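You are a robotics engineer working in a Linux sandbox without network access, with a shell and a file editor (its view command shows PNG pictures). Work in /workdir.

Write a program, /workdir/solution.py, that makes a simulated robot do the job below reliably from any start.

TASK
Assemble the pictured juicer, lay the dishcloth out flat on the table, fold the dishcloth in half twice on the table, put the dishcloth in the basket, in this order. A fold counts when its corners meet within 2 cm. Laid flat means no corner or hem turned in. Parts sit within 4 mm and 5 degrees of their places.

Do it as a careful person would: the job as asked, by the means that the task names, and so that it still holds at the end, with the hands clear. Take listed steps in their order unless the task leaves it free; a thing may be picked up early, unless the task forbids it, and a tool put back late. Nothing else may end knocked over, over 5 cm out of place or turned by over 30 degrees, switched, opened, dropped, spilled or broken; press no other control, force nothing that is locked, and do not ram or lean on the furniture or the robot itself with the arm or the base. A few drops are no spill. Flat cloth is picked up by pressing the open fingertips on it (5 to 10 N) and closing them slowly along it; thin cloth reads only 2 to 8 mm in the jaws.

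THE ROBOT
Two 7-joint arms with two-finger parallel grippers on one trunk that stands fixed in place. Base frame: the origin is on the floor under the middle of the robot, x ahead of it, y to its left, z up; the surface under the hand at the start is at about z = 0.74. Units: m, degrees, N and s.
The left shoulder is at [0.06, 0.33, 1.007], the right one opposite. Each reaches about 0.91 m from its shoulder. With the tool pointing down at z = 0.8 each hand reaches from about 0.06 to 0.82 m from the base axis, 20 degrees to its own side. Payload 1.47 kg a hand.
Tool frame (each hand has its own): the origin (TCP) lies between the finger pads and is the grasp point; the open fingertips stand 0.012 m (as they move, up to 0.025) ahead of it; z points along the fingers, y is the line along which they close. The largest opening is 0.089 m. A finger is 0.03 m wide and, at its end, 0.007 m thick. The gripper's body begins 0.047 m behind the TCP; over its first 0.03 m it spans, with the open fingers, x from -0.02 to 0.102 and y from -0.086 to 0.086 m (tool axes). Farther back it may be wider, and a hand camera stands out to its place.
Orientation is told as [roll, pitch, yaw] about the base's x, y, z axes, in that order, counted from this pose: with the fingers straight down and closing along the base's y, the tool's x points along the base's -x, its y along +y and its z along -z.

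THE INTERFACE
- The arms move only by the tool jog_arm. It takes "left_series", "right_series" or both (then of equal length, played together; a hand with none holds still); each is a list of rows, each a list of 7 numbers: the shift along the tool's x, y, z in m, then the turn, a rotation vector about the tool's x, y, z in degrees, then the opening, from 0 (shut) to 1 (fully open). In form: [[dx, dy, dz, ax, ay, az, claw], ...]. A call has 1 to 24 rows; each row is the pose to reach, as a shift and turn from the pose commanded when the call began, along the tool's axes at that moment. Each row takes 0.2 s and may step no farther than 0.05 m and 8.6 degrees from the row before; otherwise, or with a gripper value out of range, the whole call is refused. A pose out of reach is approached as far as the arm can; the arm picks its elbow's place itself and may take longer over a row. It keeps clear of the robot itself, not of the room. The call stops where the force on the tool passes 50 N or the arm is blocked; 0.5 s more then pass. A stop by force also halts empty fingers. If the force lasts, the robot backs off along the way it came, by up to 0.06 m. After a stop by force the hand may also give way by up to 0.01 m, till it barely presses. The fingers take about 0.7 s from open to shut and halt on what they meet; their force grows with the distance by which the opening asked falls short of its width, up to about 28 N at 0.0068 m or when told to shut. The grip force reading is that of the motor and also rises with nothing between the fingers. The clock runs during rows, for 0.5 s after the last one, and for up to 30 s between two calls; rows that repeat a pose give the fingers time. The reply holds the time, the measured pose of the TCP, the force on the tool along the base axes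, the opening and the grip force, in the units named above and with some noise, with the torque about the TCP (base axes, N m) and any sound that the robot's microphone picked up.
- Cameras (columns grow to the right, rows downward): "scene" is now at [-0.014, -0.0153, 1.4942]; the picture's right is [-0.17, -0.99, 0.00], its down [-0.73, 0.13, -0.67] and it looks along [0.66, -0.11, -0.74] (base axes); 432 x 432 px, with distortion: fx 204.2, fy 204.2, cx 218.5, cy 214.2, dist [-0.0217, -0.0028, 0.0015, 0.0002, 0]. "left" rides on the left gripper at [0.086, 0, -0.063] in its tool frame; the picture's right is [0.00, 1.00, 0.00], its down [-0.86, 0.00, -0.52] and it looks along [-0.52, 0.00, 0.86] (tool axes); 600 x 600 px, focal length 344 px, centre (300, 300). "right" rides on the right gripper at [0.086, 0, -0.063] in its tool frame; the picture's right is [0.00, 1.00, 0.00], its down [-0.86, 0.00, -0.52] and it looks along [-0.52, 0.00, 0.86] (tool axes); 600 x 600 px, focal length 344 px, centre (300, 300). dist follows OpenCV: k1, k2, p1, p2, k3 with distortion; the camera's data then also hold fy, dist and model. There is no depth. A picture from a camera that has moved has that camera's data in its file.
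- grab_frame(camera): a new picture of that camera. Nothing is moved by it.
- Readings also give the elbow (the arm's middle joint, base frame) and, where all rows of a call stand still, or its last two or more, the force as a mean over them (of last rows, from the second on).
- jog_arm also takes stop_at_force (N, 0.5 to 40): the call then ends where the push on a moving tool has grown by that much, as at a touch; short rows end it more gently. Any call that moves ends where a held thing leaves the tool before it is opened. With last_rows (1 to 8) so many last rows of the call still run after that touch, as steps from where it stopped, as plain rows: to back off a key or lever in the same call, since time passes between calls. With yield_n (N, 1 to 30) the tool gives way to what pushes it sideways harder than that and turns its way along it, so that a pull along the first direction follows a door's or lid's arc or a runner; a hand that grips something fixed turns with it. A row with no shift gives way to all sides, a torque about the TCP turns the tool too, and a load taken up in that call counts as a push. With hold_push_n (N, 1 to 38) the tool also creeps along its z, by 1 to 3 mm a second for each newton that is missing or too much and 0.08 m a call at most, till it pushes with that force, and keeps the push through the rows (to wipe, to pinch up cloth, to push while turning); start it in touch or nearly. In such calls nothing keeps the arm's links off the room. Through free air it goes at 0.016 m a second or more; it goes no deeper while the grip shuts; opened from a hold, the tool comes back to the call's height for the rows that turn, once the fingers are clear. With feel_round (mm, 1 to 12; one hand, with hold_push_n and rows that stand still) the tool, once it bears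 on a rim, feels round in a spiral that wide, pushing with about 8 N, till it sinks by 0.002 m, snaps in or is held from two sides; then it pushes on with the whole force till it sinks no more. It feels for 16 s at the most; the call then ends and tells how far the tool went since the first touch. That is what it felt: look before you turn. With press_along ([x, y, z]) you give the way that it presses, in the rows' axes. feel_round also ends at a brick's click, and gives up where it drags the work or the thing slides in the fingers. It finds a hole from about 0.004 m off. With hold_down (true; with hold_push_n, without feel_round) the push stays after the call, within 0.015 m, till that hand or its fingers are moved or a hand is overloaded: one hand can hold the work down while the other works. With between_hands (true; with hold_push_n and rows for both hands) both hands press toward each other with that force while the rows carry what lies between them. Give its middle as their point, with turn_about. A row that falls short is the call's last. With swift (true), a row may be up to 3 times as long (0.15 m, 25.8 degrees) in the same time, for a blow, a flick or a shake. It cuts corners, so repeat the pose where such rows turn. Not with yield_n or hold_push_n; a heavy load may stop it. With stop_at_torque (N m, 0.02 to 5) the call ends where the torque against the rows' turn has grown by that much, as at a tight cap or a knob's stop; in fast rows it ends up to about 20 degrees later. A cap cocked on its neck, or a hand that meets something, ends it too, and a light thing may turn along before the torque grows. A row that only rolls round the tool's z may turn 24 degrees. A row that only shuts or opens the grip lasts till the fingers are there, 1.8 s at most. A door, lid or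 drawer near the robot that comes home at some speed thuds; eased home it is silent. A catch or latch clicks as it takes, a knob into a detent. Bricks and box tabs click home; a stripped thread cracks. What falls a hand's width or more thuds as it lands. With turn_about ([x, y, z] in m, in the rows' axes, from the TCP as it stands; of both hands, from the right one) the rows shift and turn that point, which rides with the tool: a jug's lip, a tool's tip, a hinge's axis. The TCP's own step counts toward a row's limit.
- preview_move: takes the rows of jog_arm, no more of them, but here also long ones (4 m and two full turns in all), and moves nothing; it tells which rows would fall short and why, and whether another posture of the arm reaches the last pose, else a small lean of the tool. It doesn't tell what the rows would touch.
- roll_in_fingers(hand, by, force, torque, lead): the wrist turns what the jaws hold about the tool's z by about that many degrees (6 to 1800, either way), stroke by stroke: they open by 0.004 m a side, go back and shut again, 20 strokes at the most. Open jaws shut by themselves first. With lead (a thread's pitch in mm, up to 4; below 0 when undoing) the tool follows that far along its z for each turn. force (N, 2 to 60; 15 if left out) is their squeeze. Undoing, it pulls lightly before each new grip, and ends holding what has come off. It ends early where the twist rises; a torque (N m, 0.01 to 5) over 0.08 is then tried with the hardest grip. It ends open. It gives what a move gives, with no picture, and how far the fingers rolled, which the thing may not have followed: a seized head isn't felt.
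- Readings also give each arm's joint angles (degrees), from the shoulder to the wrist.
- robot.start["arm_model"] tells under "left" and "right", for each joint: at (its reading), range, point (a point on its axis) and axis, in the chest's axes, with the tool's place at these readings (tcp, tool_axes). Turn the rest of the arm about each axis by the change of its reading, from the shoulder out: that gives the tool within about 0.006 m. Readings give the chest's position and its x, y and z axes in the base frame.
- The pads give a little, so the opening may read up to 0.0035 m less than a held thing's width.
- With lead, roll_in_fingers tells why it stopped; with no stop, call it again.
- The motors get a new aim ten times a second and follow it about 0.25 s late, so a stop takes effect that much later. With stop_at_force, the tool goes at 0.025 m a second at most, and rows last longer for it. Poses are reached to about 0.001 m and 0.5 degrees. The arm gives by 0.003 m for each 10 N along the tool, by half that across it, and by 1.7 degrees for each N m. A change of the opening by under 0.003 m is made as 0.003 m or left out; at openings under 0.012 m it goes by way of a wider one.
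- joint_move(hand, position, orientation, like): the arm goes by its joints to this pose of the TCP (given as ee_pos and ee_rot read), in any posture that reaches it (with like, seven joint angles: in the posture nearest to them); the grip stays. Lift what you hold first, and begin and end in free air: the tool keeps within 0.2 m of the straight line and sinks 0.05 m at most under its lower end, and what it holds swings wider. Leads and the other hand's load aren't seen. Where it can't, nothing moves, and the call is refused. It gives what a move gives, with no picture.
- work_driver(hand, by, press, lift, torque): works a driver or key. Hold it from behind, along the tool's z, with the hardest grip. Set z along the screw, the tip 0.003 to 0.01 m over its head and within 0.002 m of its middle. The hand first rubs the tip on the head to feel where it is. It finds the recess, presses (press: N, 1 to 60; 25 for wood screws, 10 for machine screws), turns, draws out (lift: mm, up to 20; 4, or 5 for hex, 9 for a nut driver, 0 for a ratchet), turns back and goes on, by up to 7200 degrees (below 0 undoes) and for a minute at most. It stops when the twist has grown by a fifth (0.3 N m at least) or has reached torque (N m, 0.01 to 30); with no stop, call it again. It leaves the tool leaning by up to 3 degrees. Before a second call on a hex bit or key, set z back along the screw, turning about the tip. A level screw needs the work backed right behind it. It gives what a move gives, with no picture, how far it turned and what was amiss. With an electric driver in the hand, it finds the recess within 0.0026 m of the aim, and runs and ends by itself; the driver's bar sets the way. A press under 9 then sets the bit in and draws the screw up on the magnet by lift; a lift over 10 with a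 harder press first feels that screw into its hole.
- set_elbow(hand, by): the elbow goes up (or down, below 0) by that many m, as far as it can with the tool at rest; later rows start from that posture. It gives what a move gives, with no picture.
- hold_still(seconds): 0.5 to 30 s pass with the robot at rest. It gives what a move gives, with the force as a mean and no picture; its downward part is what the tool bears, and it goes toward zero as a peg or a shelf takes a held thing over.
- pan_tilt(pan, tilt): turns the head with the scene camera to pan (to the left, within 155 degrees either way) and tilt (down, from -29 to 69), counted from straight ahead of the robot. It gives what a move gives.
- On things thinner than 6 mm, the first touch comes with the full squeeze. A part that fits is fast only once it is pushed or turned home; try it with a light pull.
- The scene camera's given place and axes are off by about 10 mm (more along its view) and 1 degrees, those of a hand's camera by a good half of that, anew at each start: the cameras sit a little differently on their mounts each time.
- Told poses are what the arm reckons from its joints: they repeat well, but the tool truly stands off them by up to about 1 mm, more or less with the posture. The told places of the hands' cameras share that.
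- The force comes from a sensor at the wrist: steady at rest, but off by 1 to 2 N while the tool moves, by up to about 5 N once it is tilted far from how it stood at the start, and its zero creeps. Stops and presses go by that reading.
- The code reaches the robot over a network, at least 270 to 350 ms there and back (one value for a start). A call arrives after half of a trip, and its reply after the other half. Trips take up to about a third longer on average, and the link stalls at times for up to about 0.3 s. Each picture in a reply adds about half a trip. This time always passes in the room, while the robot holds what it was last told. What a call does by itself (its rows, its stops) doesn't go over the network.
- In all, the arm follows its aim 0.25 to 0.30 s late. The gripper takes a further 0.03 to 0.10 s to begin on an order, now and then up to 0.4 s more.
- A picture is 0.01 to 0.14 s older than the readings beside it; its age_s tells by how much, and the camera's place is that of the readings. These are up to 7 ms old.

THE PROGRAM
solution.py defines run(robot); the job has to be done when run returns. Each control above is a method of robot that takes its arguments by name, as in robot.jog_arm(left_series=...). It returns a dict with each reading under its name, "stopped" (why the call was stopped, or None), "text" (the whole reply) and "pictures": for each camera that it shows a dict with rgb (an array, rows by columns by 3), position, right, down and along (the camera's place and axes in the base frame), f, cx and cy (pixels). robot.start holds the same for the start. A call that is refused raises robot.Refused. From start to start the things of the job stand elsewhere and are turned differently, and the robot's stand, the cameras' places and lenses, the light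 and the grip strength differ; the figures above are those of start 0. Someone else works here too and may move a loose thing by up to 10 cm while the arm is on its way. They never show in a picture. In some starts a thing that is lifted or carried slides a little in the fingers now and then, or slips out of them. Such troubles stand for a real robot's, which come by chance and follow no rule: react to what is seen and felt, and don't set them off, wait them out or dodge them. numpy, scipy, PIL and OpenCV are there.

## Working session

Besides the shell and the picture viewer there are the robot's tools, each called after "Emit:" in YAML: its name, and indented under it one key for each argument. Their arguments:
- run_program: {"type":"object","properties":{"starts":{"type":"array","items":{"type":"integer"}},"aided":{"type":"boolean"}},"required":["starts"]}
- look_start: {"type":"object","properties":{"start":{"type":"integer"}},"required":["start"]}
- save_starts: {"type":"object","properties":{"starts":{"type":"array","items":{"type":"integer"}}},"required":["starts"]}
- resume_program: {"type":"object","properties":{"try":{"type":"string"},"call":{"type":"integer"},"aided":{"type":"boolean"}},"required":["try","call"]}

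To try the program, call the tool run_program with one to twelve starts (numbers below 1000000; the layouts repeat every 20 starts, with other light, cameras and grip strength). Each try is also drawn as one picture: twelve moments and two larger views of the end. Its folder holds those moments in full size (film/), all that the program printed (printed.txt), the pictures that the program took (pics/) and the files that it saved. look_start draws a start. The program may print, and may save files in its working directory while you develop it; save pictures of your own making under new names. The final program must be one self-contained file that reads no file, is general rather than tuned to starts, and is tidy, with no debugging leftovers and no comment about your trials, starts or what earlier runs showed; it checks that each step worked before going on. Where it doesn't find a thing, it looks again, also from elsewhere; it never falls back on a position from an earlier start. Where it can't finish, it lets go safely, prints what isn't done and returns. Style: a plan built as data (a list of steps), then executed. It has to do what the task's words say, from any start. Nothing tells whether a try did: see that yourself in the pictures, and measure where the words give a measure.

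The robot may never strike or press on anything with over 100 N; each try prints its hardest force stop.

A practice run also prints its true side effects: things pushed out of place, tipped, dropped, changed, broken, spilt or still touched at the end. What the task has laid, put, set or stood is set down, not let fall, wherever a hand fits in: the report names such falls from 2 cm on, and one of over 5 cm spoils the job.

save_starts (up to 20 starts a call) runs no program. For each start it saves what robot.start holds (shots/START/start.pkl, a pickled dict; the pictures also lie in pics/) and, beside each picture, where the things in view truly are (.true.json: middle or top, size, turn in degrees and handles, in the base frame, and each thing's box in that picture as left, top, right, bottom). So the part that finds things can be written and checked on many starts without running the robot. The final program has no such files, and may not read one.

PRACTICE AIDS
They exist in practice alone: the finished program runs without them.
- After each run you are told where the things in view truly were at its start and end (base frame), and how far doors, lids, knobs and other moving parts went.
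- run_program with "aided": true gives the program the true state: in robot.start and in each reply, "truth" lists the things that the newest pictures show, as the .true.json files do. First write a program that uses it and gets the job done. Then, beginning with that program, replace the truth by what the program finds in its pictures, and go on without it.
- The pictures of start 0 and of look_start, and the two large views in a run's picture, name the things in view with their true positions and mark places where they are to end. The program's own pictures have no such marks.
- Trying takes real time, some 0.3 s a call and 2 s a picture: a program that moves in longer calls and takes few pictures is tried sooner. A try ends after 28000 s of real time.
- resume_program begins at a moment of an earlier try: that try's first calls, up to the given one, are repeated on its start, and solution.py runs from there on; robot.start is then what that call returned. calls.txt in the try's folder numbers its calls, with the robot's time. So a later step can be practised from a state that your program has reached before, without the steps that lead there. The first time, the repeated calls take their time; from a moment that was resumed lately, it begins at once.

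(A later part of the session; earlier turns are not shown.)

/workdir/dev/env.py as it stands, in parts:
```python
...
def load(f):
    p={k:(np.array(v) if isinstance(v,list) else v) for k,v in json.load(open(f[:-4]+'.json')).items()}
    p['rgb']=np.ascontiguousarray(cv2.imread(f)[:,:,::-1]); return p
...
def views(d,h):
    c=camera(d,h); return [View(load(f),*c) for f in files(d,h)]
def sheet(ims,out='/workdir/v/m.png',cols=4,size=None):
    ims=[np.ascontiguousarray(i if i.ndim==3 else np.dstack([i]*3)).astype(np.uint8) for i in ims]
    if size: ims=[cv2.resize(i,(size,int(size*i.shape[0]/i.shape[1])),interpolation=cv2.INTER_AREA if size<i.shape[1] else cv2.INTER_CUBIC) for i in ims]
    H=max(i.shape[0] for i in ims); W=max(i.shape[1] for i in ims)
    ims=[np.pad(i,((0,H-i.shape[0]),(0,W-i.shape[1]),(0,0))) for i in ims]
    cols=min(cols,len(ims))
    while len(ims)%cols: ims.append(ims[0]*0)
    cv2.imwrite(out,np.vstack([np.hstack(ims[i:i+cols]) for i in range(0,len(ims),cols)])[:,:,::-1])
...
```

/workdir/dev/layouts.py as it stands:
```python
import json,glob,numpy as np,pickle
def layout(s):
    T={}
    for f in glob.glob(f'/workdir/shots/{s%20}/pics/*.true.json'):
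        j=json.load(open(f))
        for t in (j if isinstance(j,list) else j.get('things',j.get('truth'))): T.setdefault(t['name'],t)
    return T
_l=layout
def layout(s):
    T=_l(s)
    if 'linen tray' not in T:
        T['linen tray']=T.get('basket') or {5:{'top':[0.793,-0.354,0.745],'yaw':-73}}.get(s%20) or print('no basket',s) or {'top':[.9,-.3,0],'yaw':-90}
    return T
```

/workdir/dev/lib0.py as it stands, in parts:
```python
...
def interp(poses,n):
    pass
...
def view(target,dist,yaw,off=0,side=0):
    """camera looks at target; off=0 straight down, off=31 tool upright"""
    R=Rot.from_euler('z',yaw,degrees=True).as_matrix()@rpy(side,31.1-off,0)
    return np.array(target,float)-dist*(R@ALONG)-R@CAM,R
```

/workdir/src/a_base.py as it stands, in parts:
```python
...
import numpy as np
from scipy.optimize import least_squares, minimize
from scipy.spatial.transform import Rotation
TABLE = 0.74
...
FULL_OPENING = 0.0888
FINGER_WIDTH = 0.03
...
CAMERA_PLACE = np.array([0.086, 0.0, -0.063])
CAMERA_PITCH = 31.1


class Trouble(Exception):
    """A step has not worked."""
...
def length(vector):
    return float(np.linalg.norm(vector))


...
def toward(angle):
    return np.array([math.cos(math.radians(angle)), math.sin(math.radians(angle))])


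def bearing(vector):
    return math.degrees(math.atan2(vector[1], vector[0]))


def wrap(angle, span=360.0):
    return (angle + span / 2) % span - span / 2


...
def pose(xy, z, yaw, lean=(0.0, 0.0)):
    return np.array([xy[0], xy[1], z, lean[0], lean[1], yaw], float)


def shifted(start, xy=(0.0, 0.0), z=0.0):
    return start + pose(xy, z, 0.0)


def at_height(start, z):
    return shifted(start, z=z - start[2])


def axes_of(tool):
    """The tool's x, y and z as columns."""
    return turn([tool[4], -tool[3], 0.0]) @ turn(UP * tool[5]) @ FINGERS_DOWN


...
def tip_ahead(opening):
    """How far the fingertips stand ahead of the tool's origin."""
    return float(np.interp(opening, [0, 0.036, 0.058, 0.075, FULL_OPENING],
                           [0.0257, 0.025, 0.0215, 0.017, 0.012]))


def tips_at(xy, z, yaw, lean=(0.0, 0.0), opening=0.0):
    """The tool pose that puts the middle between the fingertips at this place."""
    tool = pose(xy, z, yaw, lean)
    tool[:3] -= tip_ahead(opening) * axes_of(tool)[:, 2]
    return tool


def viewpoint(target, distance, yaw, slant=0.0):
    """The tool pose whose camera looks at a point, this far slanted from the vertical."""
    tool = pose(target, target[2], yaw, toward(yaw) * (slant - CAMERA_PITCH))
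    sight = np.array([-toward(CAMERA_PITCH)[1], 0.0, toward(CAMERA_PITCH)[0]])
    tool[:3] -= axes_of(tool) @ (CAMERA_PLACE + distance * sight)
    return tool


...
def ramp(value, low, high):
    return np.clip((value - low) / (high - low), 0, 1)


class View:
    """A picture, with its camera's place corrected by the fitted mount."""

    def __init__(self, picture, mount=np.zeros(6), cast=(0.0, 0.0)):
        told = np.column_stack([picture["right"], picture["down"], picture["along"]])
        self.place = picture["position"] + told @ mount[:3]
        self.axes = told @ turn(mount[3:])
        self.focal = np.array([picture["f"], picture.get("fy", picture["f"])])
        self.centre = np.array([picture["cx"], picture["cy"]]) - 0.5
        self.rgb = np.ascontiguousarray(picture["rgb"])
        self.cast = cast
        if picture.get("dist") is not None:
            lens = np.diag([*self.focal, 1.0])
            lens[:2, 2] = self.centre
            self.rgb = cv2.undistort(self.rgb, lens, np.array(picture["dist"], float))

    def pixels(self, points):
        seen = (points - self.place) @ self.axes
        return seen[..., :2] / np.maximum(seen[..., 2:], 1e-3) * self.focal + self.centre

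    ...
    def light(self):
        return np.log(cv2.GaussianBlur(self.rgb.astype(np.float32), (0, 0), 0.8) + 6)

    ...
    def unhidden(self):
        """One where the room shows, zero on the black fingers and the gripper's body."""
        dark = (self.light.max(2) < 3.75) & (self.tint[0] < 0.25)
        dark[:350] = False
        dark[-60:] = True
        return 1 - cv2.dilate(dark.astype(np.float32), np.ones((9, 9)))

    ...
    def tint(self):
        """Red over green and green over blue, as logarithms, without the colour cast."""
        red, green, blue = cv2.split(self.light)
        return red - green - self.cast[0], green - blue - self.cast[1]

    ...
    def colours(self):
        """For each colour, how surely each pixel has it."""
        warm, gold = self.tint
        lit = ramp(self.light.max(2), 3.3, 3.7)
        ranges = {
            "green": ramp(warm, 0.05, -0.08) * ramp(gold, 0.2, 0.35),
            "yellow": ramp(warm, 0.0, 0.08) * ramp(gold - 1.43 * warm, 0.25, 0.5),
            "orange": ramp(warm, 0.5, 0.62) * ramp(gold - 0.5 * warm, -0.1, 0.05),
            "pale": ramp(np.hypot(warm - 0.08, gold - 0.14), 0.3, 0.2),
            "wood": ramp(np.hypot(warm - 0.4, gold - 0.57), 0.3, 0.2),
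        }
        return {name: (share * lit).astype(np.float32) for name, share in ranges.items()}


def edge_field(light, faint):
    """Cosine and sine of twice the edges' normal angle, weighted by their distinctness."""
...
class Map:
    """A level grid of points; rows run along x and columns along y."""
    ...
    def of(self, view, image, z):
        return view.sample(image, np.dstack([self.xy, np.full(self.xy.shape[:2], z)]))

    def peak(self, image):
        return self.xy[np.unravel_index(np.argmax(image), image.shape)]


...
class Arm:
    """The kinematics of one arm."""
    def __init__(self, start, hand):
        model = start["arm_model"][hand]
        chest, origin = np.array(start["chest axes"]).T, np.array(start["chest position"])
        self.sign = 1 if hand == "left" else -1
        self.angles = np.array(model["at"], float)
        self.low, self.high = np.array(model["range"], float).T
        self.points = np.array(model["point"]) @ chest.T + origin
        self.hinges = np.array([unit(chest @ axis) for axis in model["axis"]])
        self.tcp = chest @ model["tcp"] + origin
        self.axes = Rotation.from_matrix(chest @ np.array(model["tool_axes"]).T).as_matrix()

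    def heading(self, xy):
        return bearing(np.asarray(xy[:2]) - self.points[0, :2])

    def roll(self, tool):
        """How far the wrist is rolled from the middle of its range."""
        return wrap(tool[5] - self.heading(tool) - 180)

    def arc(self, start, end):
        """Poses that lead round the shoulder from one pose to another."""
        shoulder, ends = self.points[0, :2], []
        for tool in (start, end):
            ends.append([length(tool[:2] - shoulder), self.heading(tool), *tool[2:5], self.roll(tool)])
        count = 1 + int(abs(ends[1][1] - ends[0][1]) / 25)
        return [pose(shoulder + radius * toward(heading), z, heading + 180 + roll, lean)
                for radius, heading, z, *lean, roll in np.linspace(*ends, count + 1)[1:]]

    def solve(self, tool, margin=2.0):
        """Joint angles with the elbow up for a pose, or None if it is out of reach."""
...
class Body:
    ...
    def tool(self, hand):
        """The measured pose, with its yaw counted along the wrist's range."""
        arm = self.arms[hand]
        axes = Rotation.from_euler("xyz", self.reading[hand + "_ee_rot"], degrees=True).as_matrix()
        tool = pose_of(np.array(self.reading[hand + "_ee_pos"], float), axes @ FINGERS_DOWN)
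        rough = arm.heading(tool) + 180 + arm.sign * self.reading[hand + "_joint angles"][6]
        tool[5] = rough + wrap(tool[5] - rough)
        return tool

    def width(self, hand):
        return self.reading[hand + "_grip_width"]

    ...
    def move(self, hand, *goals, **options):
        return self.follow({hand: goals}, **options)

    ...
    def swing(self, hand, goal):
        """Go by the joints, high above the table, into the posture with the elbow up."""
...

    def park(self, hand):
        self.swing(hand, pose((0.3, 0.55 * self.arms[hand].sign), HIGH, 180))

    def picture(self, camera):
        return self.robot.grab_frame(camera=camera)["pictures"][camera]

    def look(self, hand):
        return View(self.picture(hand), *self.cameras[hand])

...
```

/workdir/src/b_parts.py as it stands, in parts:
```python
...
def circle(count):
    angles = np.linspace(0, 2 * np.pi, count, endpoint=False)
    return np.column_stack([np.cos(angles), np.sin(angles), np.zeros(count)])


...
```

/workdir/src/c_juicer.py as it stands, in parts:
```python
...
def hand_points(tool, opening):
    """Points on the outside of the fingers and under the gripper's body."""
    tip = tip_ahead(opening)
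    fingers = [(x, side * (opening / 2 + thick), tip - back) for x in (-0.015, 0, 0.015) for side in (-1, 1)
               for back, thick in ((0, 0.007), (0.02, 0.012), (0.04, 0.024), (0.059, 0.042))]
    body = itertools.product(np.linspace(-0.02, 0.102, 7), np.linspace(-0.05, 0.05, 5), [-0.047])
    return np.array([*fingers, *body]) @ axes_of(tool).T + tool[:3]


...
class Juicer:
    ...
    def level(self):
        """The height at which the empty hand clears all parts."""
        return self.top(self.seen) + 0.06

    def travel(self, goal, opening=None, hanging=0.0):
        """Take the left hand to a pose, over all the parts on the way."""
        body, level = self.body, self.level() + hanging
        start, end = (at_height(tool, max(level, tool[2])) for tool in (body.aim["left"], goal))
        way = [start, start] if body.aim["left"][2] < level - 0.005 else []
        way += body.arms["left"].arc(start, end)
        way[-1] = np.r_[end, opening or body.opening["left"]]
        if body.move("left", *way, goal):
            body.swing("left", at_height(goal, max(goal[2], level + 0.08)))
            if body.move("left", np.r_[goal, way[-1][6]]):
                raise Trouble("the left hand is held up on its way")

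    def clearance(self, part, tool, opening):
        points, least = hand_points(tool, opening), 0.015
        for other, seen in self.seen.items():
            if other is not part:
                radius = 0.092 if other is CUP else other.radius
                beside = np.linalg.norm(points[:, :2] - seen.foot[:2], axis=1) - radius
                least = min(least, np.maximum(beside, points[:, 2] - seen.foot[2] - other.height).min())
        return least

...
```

View /workdir/v/m.png

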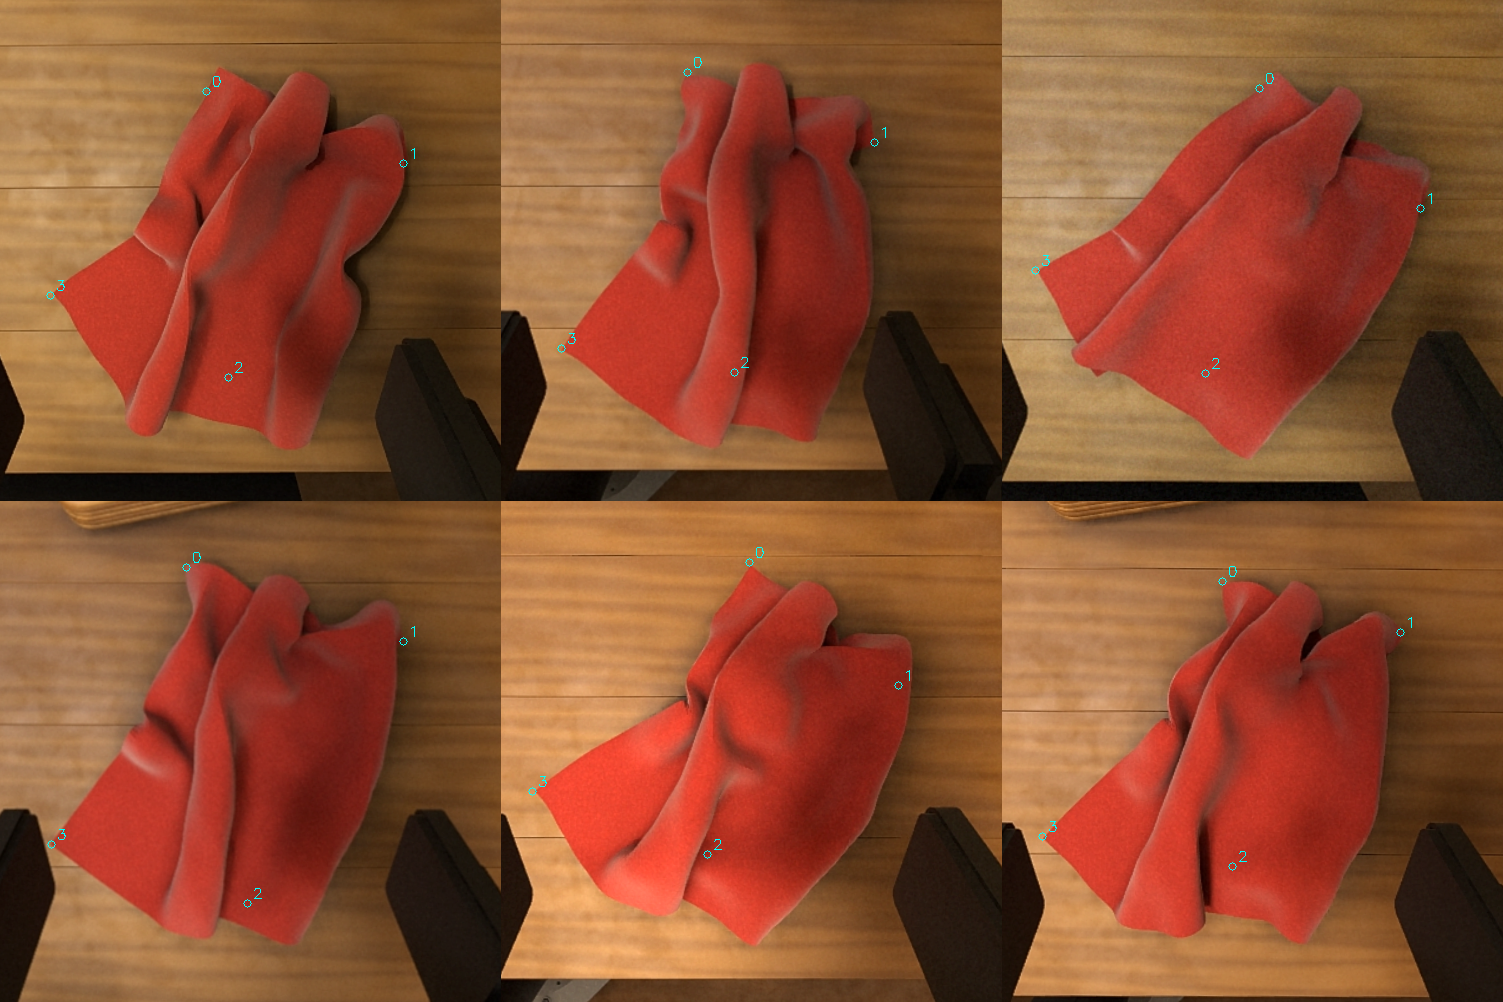

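```bash
cd /workdir && python3 - <<'E'
s=open('src/a_base.py').read()
def rep(a,b):
    global s
    assert s.count(a)==1,a
    s=s.replace(a,b)
rep('''            "pale": ramp''','''            "red": ramp(warm - gold, 0.1, 0.34),
            "pale": ramp''')
rep('''def wrap(angle''','''def across(vector):
    """A level vector turned to the left by a right angle."""
    return np.array([-vector[1], vector[0]])


def wrap(angle''')
rep('''        self.axes = Rotation.from_matrix(chest @ np.array(model["tool_axes"]).T).as_matrix()
''','''        self.axes = Rotation.from_matrix(chest @ np.array(model["tool_axes"]).T).as_matrix()
        self.wrist = (self.tcp - self.points[5]) @ self.axes[:, 2]
''')
rep('''    def arc(self''','''    def strain(self, tool):
        """By how much the wrist would be too far from the shoulder, or too near to it."""
        span = length(tool[:3] - self.wrist * axes_of(tool)[:, 2] - self.points[0])
        return max(span - WRIST_REACH[1], WRIST_REACH[0] - span, 0.0)

    def leaning(self, xy, z, yaw, lean=(0.0, 0.0), opening=0.0):
        """The pose with the fingertips at a place, leaning as much more as the reach needs."""
        outward = toward(self.heading(xy))
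        tools = [tips_at(xy, z, yaw, lean + extra * outward, opening) for extra in EXTRA_LEANS]
        return min(tools, key=self.strain)

    def arc(self''')
rep('''CAMERA_PITCH = 31.1
''','''CAMERA_PITCH = 31.1
WRIST_REACH = (0.235, 0.712)
EXTRA_LEANS = sorted(range(-45, 64, 3), key=abs)
''')
rep('''    def park(self''','''    def travel(self, hand, goal, level, opening=None):
        """Take a hand to a pose by way of a height that clears what is in between."""
        arm = self.arms[hand]
        start, end = (at_height(tool, max(level, tool[2])) for tool in (self.aim[hand], goal))
        way = [start, start] if self.aim[hand][2] < level - 0.005 else []
        way += arm.arc(start, end)
        way[-1] = np.r_[end, self.opening[hand] if opening is None else opening]
        if self.move(hand, *way, goal):
            self.swing(hand, arm.nearest(at_height(goal, max(goal[2], level + 0.08))))
            if self.move(hand, np.r_[goal, way[-1][6]]):
                raise Trouble(f"the {hand} hand is held up on its way")

    def park(self''')
rep('''        start, end = (at_height(tool, max(level, tool[2])) for tool in (self.aim[hand], goal))
''','''        start, end = (arm.nearest(at_height(tool, max(level, tool[2]))) for tool in (self.aim[hand], goal))
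''')
rep('''    def arc(self''','''    def nearest(self, tool):
        """The pose itself, or the nearest one toward the shoulder that does not stretch the arm."""
        inward = -0.01 * toward(self.heading(tool))
        return min((shifted(tool, count * inward) for count in range(20)), key=self.strain)

    def arc(self''')
rep('''            arm = self.arms[hand]
            goal = at_height(tool, z)
            for _ in range(8):
                if arm.solve(goal) is not None:
                    break
                goal = shifted(goal, -0.03 * toward(arm.heading(goal)))
            self.move(hand, at_height(tool, min(z, tool[2] + 0.05)), goal)
''','''            self.move(hand, at_height(tool, min(z, tool[2] + 0.05)), self.arms[hand].nearest(at_height(tool, z)))
''')
open('src/a_base.py','w').write(s)
s=open('src/c_juicer.py').read()
a=s.index('        body, level = self.body, self.level() + hanging'); b=s.index('    def clearance')
s=s[:a]+'        self.body.travel("left", goal, self.level() + hanging, opening)\n\n'+s[b:]
rep('1e-6)','0.0)')
open('src/c_juicer.py','w').write(s)
E
cat > src/d_outline.py <<'E'


# ---------------------------------------------------------------- finding the cloth and the basket

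CLOTH_SIZE = (0.38, 0.3)
BASKET_SIZE = np.array([0.264, 0.214])
BASKET_RIM = TABLE + 0.04
SPACING = 0.002


@dataclass(frozen=True)
class Corner:
    """A vertex of an outline, the ways that its sides run, and how true a corner it looks."""
    place: np.ndarray
    onward: np.ndarray
    backward: np.ndarray
    quality: float


class Outline:
    """The cloth's outline on the table, counter-clockwise, as all the views agree on it."""

    def __init__(self, views, centre, half=0.42, step=0.001):
        grid = Map(centre, half, step)
        reds = np.array([grid.of(view, view.colours["red"], TABLE + 0.002) for view in views])
        shown = np.array([grid.of(view, view.unhidden, TABLE + 0.002) for view in views]) > 0.9
        anywhere = (reds * shown).max(0)
        everywhere = np.where(shown, reds, 1).min(0) * shown.any(0)
        mask = (cv2.GaussianBlur(everywhere, (0, 0), 1.0) > 0.5).astype(np.uint8)
        contours = cv2.findContours(mask, cv2.RETR_EXTERNAL, cv2.CHAIN_APPROX_NONE)[0]
        contour = max(contours, key=cv2.contourArea, default=np.zeros((1, 1, 2), np.int32))
        self.area = cv2.contourArea(contour) * step ** 2
        if self.area < 0.003:
            raise Trouble("the dishcloth is not to be seen")
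        cells = contour[:, 0, ::-1]
        self.whole = bool(cv2.erode(shown.any(0).astype(np.uint8), np.ones((7, 7)))[tuple(cells.T)].all())
        parallax = cv2.distanceTransform((anywhere > 0.5).astype(np.uint8), cv2.DIST_L2, 3)
        points = np.c_[grid.origin + step * cells, step * parallax[tuple(cells.T)]]
        points = gaussian_filter1d(points, 1.5, axis=0, mode="wrap")
        run = np.r_[0, np.cumsum(np.linalg.norm(np.diff(points[:, :2], axis=0), axis=1))]
        even = np.column_stack([np.interp(np.arange(0, run[-1], SPACING), run, column) for column in points.T])
        self.points, self.raised = even[:, :2], even[:, 2]
        (x, y), sides, angle = cv2.minAreaRect(self.points.astype(np.float32))
        self.centre, self.size = np.array([x, y]), sorted(sides, reverse=True)
        self.lengthwise = toward(angle + 90 * (sides[1] > sides[0]))

    def corner(self, index):
        """Fit a corner to the outline on both sides of one of its points."""
        lines, bend, raised = [], 0.0, 0.0
        for sense in (1, -1):
            side = (index + sense * np.arange(3, 19)) % len(self.points)
            middle = self.points[side].mean(0)
            _, spread, axes = np.linalg.svd(self.points[side] - middle)
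            lines.append((middle, axes[0] * np.sign(axes[0] @ (middle - self.points[index]))))
            bend, raised = bend + spread[1] / 4, raised + self.raised[side].mean() / 2
        (first, onward), (second, backward) = lines
        skew = abs(bearing(backward) - bearing(onward) - 90 + 180) % 360 - 180
        place = first + onward * np.linalg.lstsq(np.c_[onward, -backward], second - first)[0][0]
        blunt = np.linalg.norm(self.points - place, axis=1).min()
        flaws = (skew / 20, bend / 0.002, blunt / 0.006, raised / 0.007)
        return Corner(place if blunt < 0.005 else self.points[index], onward, backward,
                      1 / (1 + sum(flaw ** 2 for flaw in flaws)))

    @cached_property
    def corners(self):
        """The chief vertices of the outline's hull, counter-clockwise."""
        hull = sorted(cv2.convexHull(self.points.astype(np.float32), returnPoints=False).ravel())
        while len(hull) > 3:
            here = self.points[hull]
            before, after = np.roll(here, 1, 0) - here, np.roll(here, -1, 0) - here
            heights = (abs(before[:, 0] * after[:, 1] - before[:, 1] * after[:, 0])
                       / np.linalg.norm(after - before, axis=1))
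            if heights.min() > 0.012:
                break
            del hull[np.argmin(heights)]
        return [max((self.corner((index + shift) % len(self.points)) for shift in range(-8, 9, 2)),
                    key=lambda corner: corner.quality) for index in hull]
E
sed -i 's/^from scipy.optimize import/from scipy.ndimage import gaussian_filter1d\nfrom scipy.optimize import/' src/a_base.py
sed -i 's/skew = abs(bearing(backward) - bearing(onward) - 90 + 180) % 360 - 180/skew = wrap(bearing(backward) - bearing(onward) - 90)/' src/d_outline.py
cat >> dev/env.py <<'E'
def draw_outline(O,view,half=0.25,step=0.0012,truth=None,centre=None):
    g=Map(O.centre if centre is None else centre,half,step); im=np.clip(g.of(view,view.rgb,0.742)[::-1,::-1]*1.25,0,255).astype(np.uint8).copy()
    P=lambda p:tuple(int(round(v)) for v in (g.xy.shape[0]-1-(np.array(p[:2])-g.origin)/g.step)[::-1])
    for p,r in zip(O.points,O.raised): cv2.circle(im,P(p),0,(255,255,0) if r<0.004 else (0,0,255),-1)
    for c in O.corners:
        cv2.line(im,P(c.place),P(c.place+.03*c.onward),(0,255,0),1); cv2.line(im,P(c.place),P(c.place+.03*c.backward),(255,255,255),1); cv2.putText(im,'%.2f'%c.quality,P(c.place),0,.5,(0,0,0),2)
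    for i,c in enumerate(truth or []): cv2.circle(im,P(c),3,(0,255,255),1)
    return im
E
cat > dev/t_heap.py <<'E'
exec(open('/workdir/dev/env.py').read()); exec(open('/workdir/dev/layouts.py').read())
ims=[]
for s in (0,3,5,7,14,16):
    d=f'/workdir/runs/007_start{s}'; V=views(d,'right'); T=layout(s)['dishcloth']
    t=time.time(); O=Outline(V[:6],T['centre']); O.corners; print(time.time()-t,O.area,O.whole,O.size,[v.place.round(2).tolist() for v in V] if s==0 else '')
    ims.append(draw_outline(O,V[5],0.2,0.001,T['own_corners']))
sheet(ims,cols=3)
A=Arm(pickle.load(open('/workdir/shots/11/start.pkl','rb')),'left'); print(A.wrist,A.points,A.tcp)
for r in (.2,.22,.23,.24,.7,.71,.72,.73): t=pose(A.points[0,:2]+[r,0],.765,180); print(r,A.strain(t),A.solve(t,0.5))
E
python3 dev/t_heap.py
```

```text
0.9934256076812744 0.0438925 True [0.28724974393844604, 0.22937771677970886] [[0.46, -0.31, 1.15], [0.41, -0.16, 1.17], [0.51, -0.18, 1.15], [0.52, -0.07, 1.15], [0.37, 0.06, 1.13], [0.4, -0.4, 1.08], [0.55, -0.4, 0.93]]
0.5982310771942139 0.0466945 True [0.29573702812194824, 0.2096051424741745] 
0.6601536273956299 0.0511735 True [0.3011760711669922, 0.22508960962295532] 
0.7426795959472656 0.046228 True [0.30033865571022034, 0.21231546998023987] 
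0.6933979988098145 0.048686 True [0.3074992895126343, 0.21275798976421356] 
0.7093126773834229 0.044892999999999995 True [0.31434375047683716, 0.20372211933135986] 
0.24679058316702165 [[0.0598 0.3299 1.007 ]
 [0.0598 0.3299 1.007 ]
 [0.0162 0.3663 1.2944]
 [0.0623 0.3433 1.3044]
 [0.3712 0.1835 1.2558]
 [0.3712 0.1835 1.2558]
 [0.4382 0.148  1.1588]] [0.4382 0.1479 1.009 ]
0.2 0.03494263400944178 None
0.22 0.014947847801753678 [  0.0272 -21.3883   0.0035 178.9881  -0.0009  22.3962   0.012 ]
0.23 0.004950114785770482 [  0.0263 -18.7775   0.0035 177.0452  -0.0018  21.7283   0.012 ]
0.24 0.0 [  0.0255 -16.3776   0.0036 175.112   -0.0027  21.2617   0.012 ]
0.7 0.0 [ 0.0247 62.1195  0.0008 54.7541 -0.0045 63.1224  0.0037]
0.71 0.0 [ 0.025  66.0957  0.0009 47.4553 -0.0043 66.445   0.0033]
0.72 0.008015937106311655 [ 0.0254 71.8759  0.0011 36.8116 -0.0042 71.3084  0.0028]
0.73 0.018015718794520352 None
```

View /workdir/v/m.png

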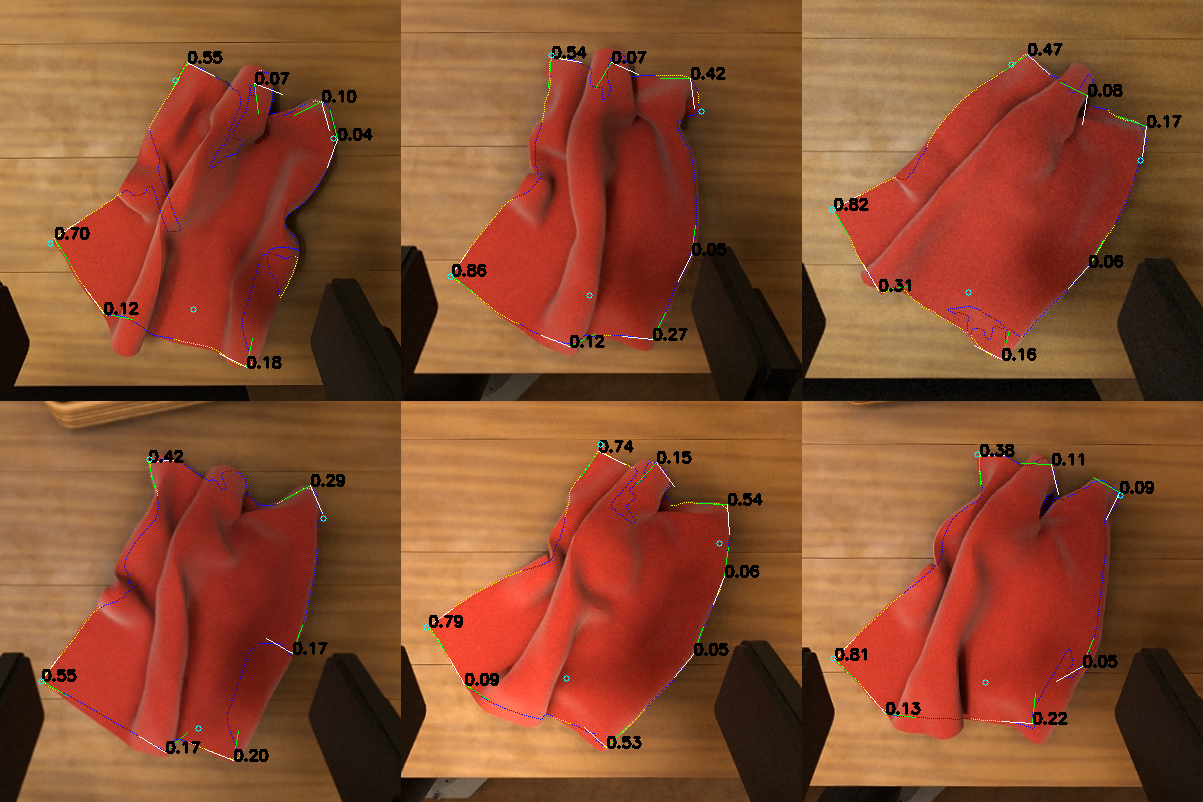

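```bash
cd /workdir && python3 - <<'E'
s=open('src/a_base.py').read()
def rep(a,b):
    global s
    assert s.count(a)==1,a
    s=s.replace(a,b)
rep('''        self.wrist = (self.tcp - self.points[5]) @ self.axes[:, 2]
''','''        wrist = (self.tcp - self.points[5]) @ self.axes
        self.wrist_back, self.wrist_aside = wrist[2], length(wrist[:2])
''')
rep('''        span = length(tool[:3] - self.wrist * axes_of(tool)[:, 2] - self.points[0])
''','''        hand = (tool[:3] - self.points[0]) @ axes_of(tool)
        span = math.hypot(hand[2] - self.wrist_back, length(hand[:2]) - self.wrist_aside)
''')
rep('WRIST_REACH = (0.235, 0.712)','WRIST_REACH = (0.16, 0.637)')
open('src/a_base.py','w').write(s)
E
cat > dev/t1.py <<'E'
exec(open('/workdir/dev/env.py').read()); exec(open('/workdir/dev/layouts.py').read())
ims=[]
for s in (7,0):
    d=f'/workdir/runs/007_start{s}'; V=views(d,'right')
    for v in V[:5]: ims.append(v.rgb*(0.5+0.5*v.unhidden[...,None]))
    for v in V[:5]: ims.append(np.clip((v.tint[0]-v.tint[1]+0.4)*200,0,255))
sheet(ims,cols=5,size=260)
A=Arm(pickle.load(open('/workdir/shots/11/start.pkl','rb')),'left')
for z in (.765,1.0,1.15):
  for l in (-20,0,20,45,60):
    ok=[r for r in np.arange(0.1,.95,.005) if A.strain(pose(A.points[0,:2]+[r,0],z,180,(l,0)))==0]
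    print(z,l,round(ok[0],3),round(ok[-1],3),[A.solve(pose(A.points[0,:2]+[r,0],z,180,(l,0)),1) is not None for r in (ok[0],ok[-1])])
E
python3 dev/t1.py
```

```text
0.765 -20 0.15 0.62 [True, True]
0.765 0 0.24 0.71 [True, True]
0.765 20 0.315 0.79 [True, True]
0.765 45 0.335 0.85 [True, True]
0.765 60 0.33 0.86 [False, True]
1.0 -20 0.1 0.57 [True, True]
1.0 0 0.1 0.665 [True, True]
1.0 20 0.1 0.76 [True, True]
1.0 45 0.1 0.85 [False, True]
1.0 60 0.405 0.885 [True, True]
1.15 -20 0.1 0.48 [True, True]
1.15 0 0.1 0.575 [True, True]
1.15 20 0.1 0.685 [True, True]
1.15 45 0.1 0.805 [True, True]
1.15 60 0.1 0.855 [False, True]
```

View /workdir/v/m.png

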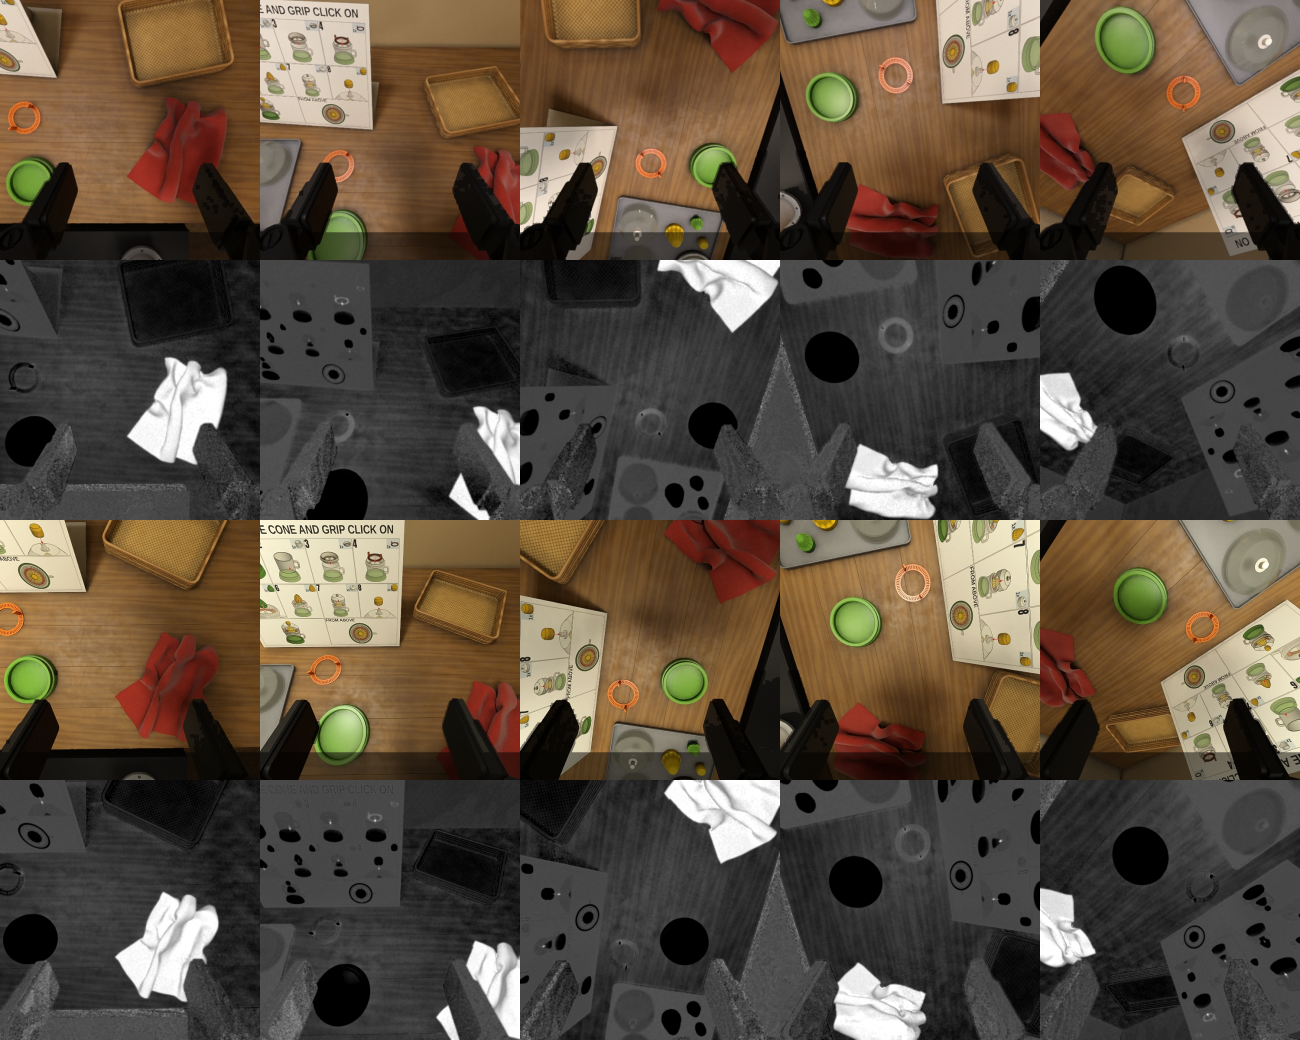

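```bash
cd /workdir && python3 - <<'E'
s=open('src/a_base.py').read()
def rep(a,b):
    global s
    assert s.count(a)==1,a
    s=s.replace(a,b)
rep('''def tips_at(''','''def finger_points(opening):
    """Points on the outside of each finger, in the tool's axes."""
    return np.array([[(x * FINGER_WIDTH / 2, side * (opening / 2 + thick), tip_ahead(opening) - back)
                      for x in (-1, 0, 1)
                      for back, thick in ((0, 0), (0, 0.007), (0.02, 0.012), (0.04, 0.024), (0.059, 0.042),
                                          (0.059, 0))] for side in (-1, 1)])


def tips_at(''')
rep('''CAMERA_PITCH = 31.1
''','''CAMERA_PITCH = 31.1
CAMERA_AXES = np.array([[0, -0.856, -0.517], [1, 0, 0], [0, -0.517, 0.856]])
''')
rep('''    sight = np.array([-toward(CAMERA_PITCH)[1], 0.0, toward(CAMERA_PITCH)[0]])
    tool[:3] -= axes_of(tool) @ (CAMERA_PLACE + distance * sight)
''','''    tool[:3] -= axes_of(tool) @ (CAMERA_PLACE + distance * CAMERA_AXES[:, 2])
''')
rep('''cast=(0.0, 0.0)):''','''cast=(0.0, 0.0), opening=FULL_OPENING):''')
rep('''        self.cast = cast
        if picture.get("dist") is not None:
            lens = np.diag([*self.focal, 1.0])
            lens[:2, 2] = self.centre
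            self.rgb = cv2.undistort(self.rgb, lens, np.array(picture["dist"], float))
''','''        self.cast = cast
        self.fingers = picture["position"] + (finger_points(opening) - CAMERA_PLACE) @ CAMERA_AXES @ told.T
        if picture.get("dist") is not None:
            lens = np.diag([*self.focal, 1.0])
            lens[:2, 2] = self.centre
            self.rgb = cv2.undistort(self.rgb, lens, np.array(picture["dist"], float))
''')
a=s.index('        """One where the room shows'); b=s.index('    @cached_property\n    def tint')
s=s[:a]+'''        """One where the room shows, zero on the fingers and the gripper's body."""
        hidden = np.zeros(self.rgb.shape[:2], np.float32)
        hidden[-50:] = 1
        for finger in self.pixels(self.fingers).astype(np.int32):
            cv2.fillConvexPoly(hidden, cv2.convexHull(finger), 1)
        return 1 - cv2.dilate(hidden, np.ones((25, 25)))

'''+s[b:]
rep('''View(self.picture(hand), *self.cameras[hand])''','''View(self.picture(hand), *self.cameras[hand], self.width(hand))''')
open('src/a_base.py','w').write(s)
s=open('src/c_juicer.py').read()
a=s.index('    tip = tip_ahead(opening)\n    fingers'); b=s.index('    body = itertools.product(np.linspace(-0.02')
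s=s[:a]+s[b:]
rep('np.array([*fingers, *body])','np.vstack([*finger_points(opening), *body])')
open('src/c_juicer.py','w').write(s)
E
cat > dev/t1.py <<'E'
exec(open('/workdir/dev/env.py').read())
ims=[]
for s,h in ((7,'right'),(0,'right'),(3,'right'),(5,'right'),(14,'right'),(16,'right'),(3,'left'),(5,'left'),(14,'left'),(16,'left')):
    d=f'/workdir/runs/007_start{s}'; v=views(d,h)[2]; im=np.clip(v.rgb*1.6,0,255); im[...,2]+=80*(1-v.unhidden); ims.append(np.clip(im,0,255)[300:])
sheet(ims,cols=4,size=320)
E
python3 dev/t1.py; grep -l dist runs/014*/pics/*left.json runs/011*/pics/*right.json | head -3
```

```text
(no output)
```

View /workdir/v/m.png

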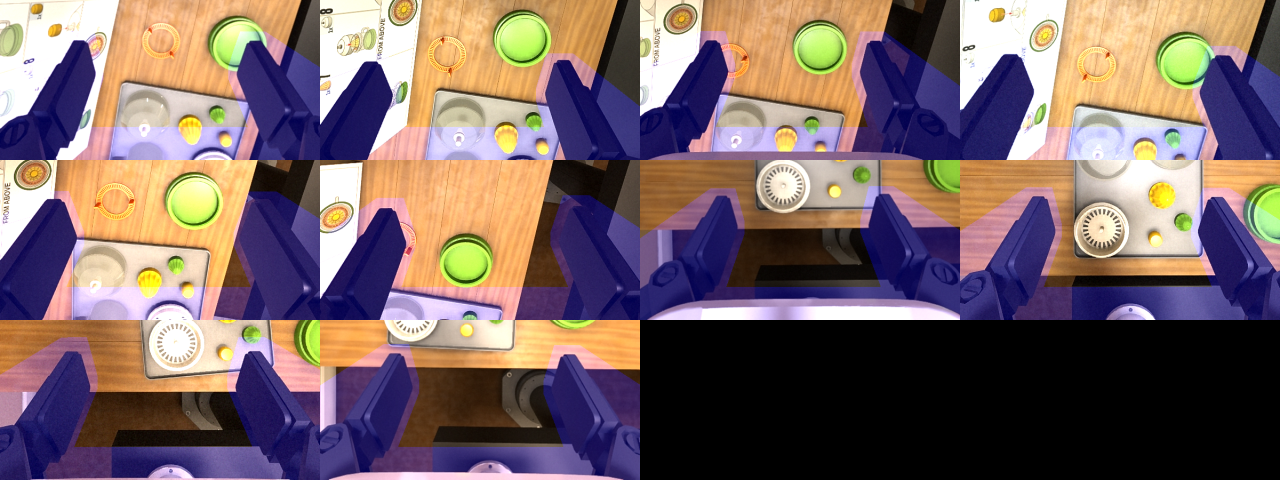

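```bash
cd /workdir && cat >> src/d_outline.py <<'E'


@dataclass(frozen=True)
class Basket:
    centre: np.ndarray
    yaw: float

    def distance(self, xy):
        """How far points lie outside the rim; below zero, inside it."""
        local = (xy - self.centre) @ np.column_stack([toward(self.yaw), toward(self.yaw + 90)])
        beyond = abs(local) - BASKET_SIZE / 2 + 0.02
        return np.linalg.norm(np.maximum(beyond, 0), axis=-1) + np.minimum(beyond.max(-1), 0) - 0.02


def blend(grid, views, images, z):
    """The mean of what the views show on a grid."""
    shown = [grid.of(view, view.unhidden, z) > 0.99 for view in views]
    shown = [cv2.erode(each.astype(np.float32), np.ones((5, 5)))[..., None] for each in shown]
    return sum(each * np.atleast_3d(image) for each, image in zip(shown, images)) / (sum(shown) + 0.3)


def find_basket(views, centre, half, step=0.003):
    """The basket, by the edges of its rim and its golden colour."""
    grid, patch = Map(centre, np.add(half, 0.18), step), Map((0, 0), 0.18, step)
    edges = blend(grid, views, [edge_field(grid.of(view, view.light, BASKET_RIM), 0.04) for view in views],
                  BASKET_RIM)
    wicker = blend(grid, views, [grid.of(view, view.colours["wicker"], BASKET_RIM) for view in views],
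                   BASKET_RIM)[..., 0]
    found = []
    for yaw in range(-180, 0, 3):
        distance = Basket(np.zeros(2), yaw).distance(patch.xy).astype(np.float32)
        angle = 2 * np.arctan2(*np.gradient(distance))
        rim, inside, around = (zone.astype(np.float32) / zone.sum() for zone in (
            abs(distance + 0.004) < 0.006, abs(distance + 0.02) < 0.015, abs(distance - 0.025) < 0.01))
        score = (cv2.filter2D(edges[..., 0], -1, rim * np.cos(angle))
                 + cv2.filter2D(edges[..., 1], -1, rim * np.sin(angle))
                 + cv2.filter2D(wicker, -1, 0.5 * (inside - around)))
        found.append((float(score.max()), Basket(grid.peak(score), yaw)))
    score, basket = max(found, key=lambda each: each[0])
    log("basket", score, basket)
    if score < 0.3:
        raise Trouble("the basket is not to be seen")
    return basket


def table_edge(views):
    """Where along x the bright top begins."""
    grid = Map((0.3, -0.25), (0.18, 0.3), 0.002)
    steps = [np.gradient(grid.of(view, view.light[..., 0].copy(), TABLE), axis=0) for view in views]
    return float(grid.xy[np.argmax(np.clip(blend(grid, views, steps, TABLE), -0.3, 0.3).sum((1, 2))), 0, 0])
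E
python3 - <<'E'
s=open('/workdir/src/a_base.py').read()
s=s.replace('''            "pale": ramp''','''            "wicker": ramp(gold - warm, 0.2, 0.36) * ramp(warm, 0.12, 0.22),
            "pale": ramp''')
open('/workdir/src/a_base.py','w').write(s)
E
cat > dev/t1.py <<'E'
exec(open('/workdir/dev/env.py').read()); exec(open('/workdir/dev/layouts.py').read())
def log(*a): print(*a,end=' ')
for d in sorted(glob.glob('/workdir/runs/007_start*')+glob.glob('/workdir/runs/011_start*')):
    s=int(d.split('start')[1]); V=views(d,'right')[:5]; T=layout(s); t=time.time()
    b=find_basket(V,(0.75,-0.3),(0.22,0.25)); L=T['linen tray']; tb=T['table']
    print(s,'err',((b.centre-L.get('top',L.get('centre'))[:2])*1000).round(),round(wrap(b.yaw-L['yaw'],180)),'edge',round((table_edge(V)-(tb.get('top',tb.get('centre'))[0]-.39))*1000),round(time.time()-t,1))
E
python3 dev/t1.py
```

```text
basket 0.786281168460846 Basket(centre=array([ 0.776, -0.403]), yaw=-114) 0 err [ 5. -1.] 2 edge -9 1.2
basket 0.7491036057472229 Basket(centre=array([ 0.866, -0.412]), yaw=-60) 14 err [-3.  0.] 1 edge -11 1.1
basket 0.7977397441864014 Basket(centre=array([ 0.836, -0.247]), yaw=-81) 16 err [-2. -5.] 0 edge -13 1.2
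basket 0.8032495379447937 Basket(centre=array([ 0.8  , -0.346]), yaw=-99) 3 err [0. 0.] -1 edge -11 1.0
basket 0.802058219909668 Basket(centre=array([ 0.791, -0.358]), yaw=-72) 5 err [-2. -4.] 1 edge -9 1.0
basket 0.8457915782928467 Basket(centre=array([ 0.701, -0.415]), yaw=-78) 7 err [ 3. -1.] 0 edge -9 1.0
basket 0.7820066213607788 Basket(centre=array([ 0.77 , -0.403]), yaw=-117) 20 err [-1. -1.] -1 edge -13 1.0
no basket 21
basket 0.8212380409240723 Basket(centre=array([ 0.836, -0.286]), yaw=-102) 21 err [-64.  14.] -12 edge -11 1.2
basket 0.819635808467865 Basket(centre=array([ 0.743, -0.301]), yaw=-81) 22 err [1. 1.] 0 edge -9 1.0
basket 0.7994197010993958 Basket(centre=array([ 0.764, -0.295]), yaw=-78) 24 err [-1.  0.] -1 edge -9 1.2
basket 0.7852108478546143 Basket(centre=array([ 0.845, -0.391]), yaw=-72) 26 err [-5.  2.] 0 edge -11 1.4
basket 0.8706433176994324 Basket(centre=array([ 0.656, -0.334]), yaw=-108) 28 err [-0.  2.] 1 edge -9 1.1
basket 0.8680321574211121 Basket(centre=array([ 0.698, -0.235]), yaw=-63) 29 err [ 3. -1.] -1 edge -7 1.3
basket 0.8023791313171387 Basket(centre=array([ 0.704, -0.406]), yaw=-87) 31 err [-2.  2.] -1 edge -9 1.1
basket 0.7797123193740845 Basket(centre=array([ 0.866, -0.406]), yaw=-60) 34 err [-3.  6.] 1 edge -5 1.1
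basket 0.8231419324874878 Basket(centre=array([ 0.839, -0.244]), yaw=-81) 36 err [ 1. -2.] 0 edge -9 1.3
```

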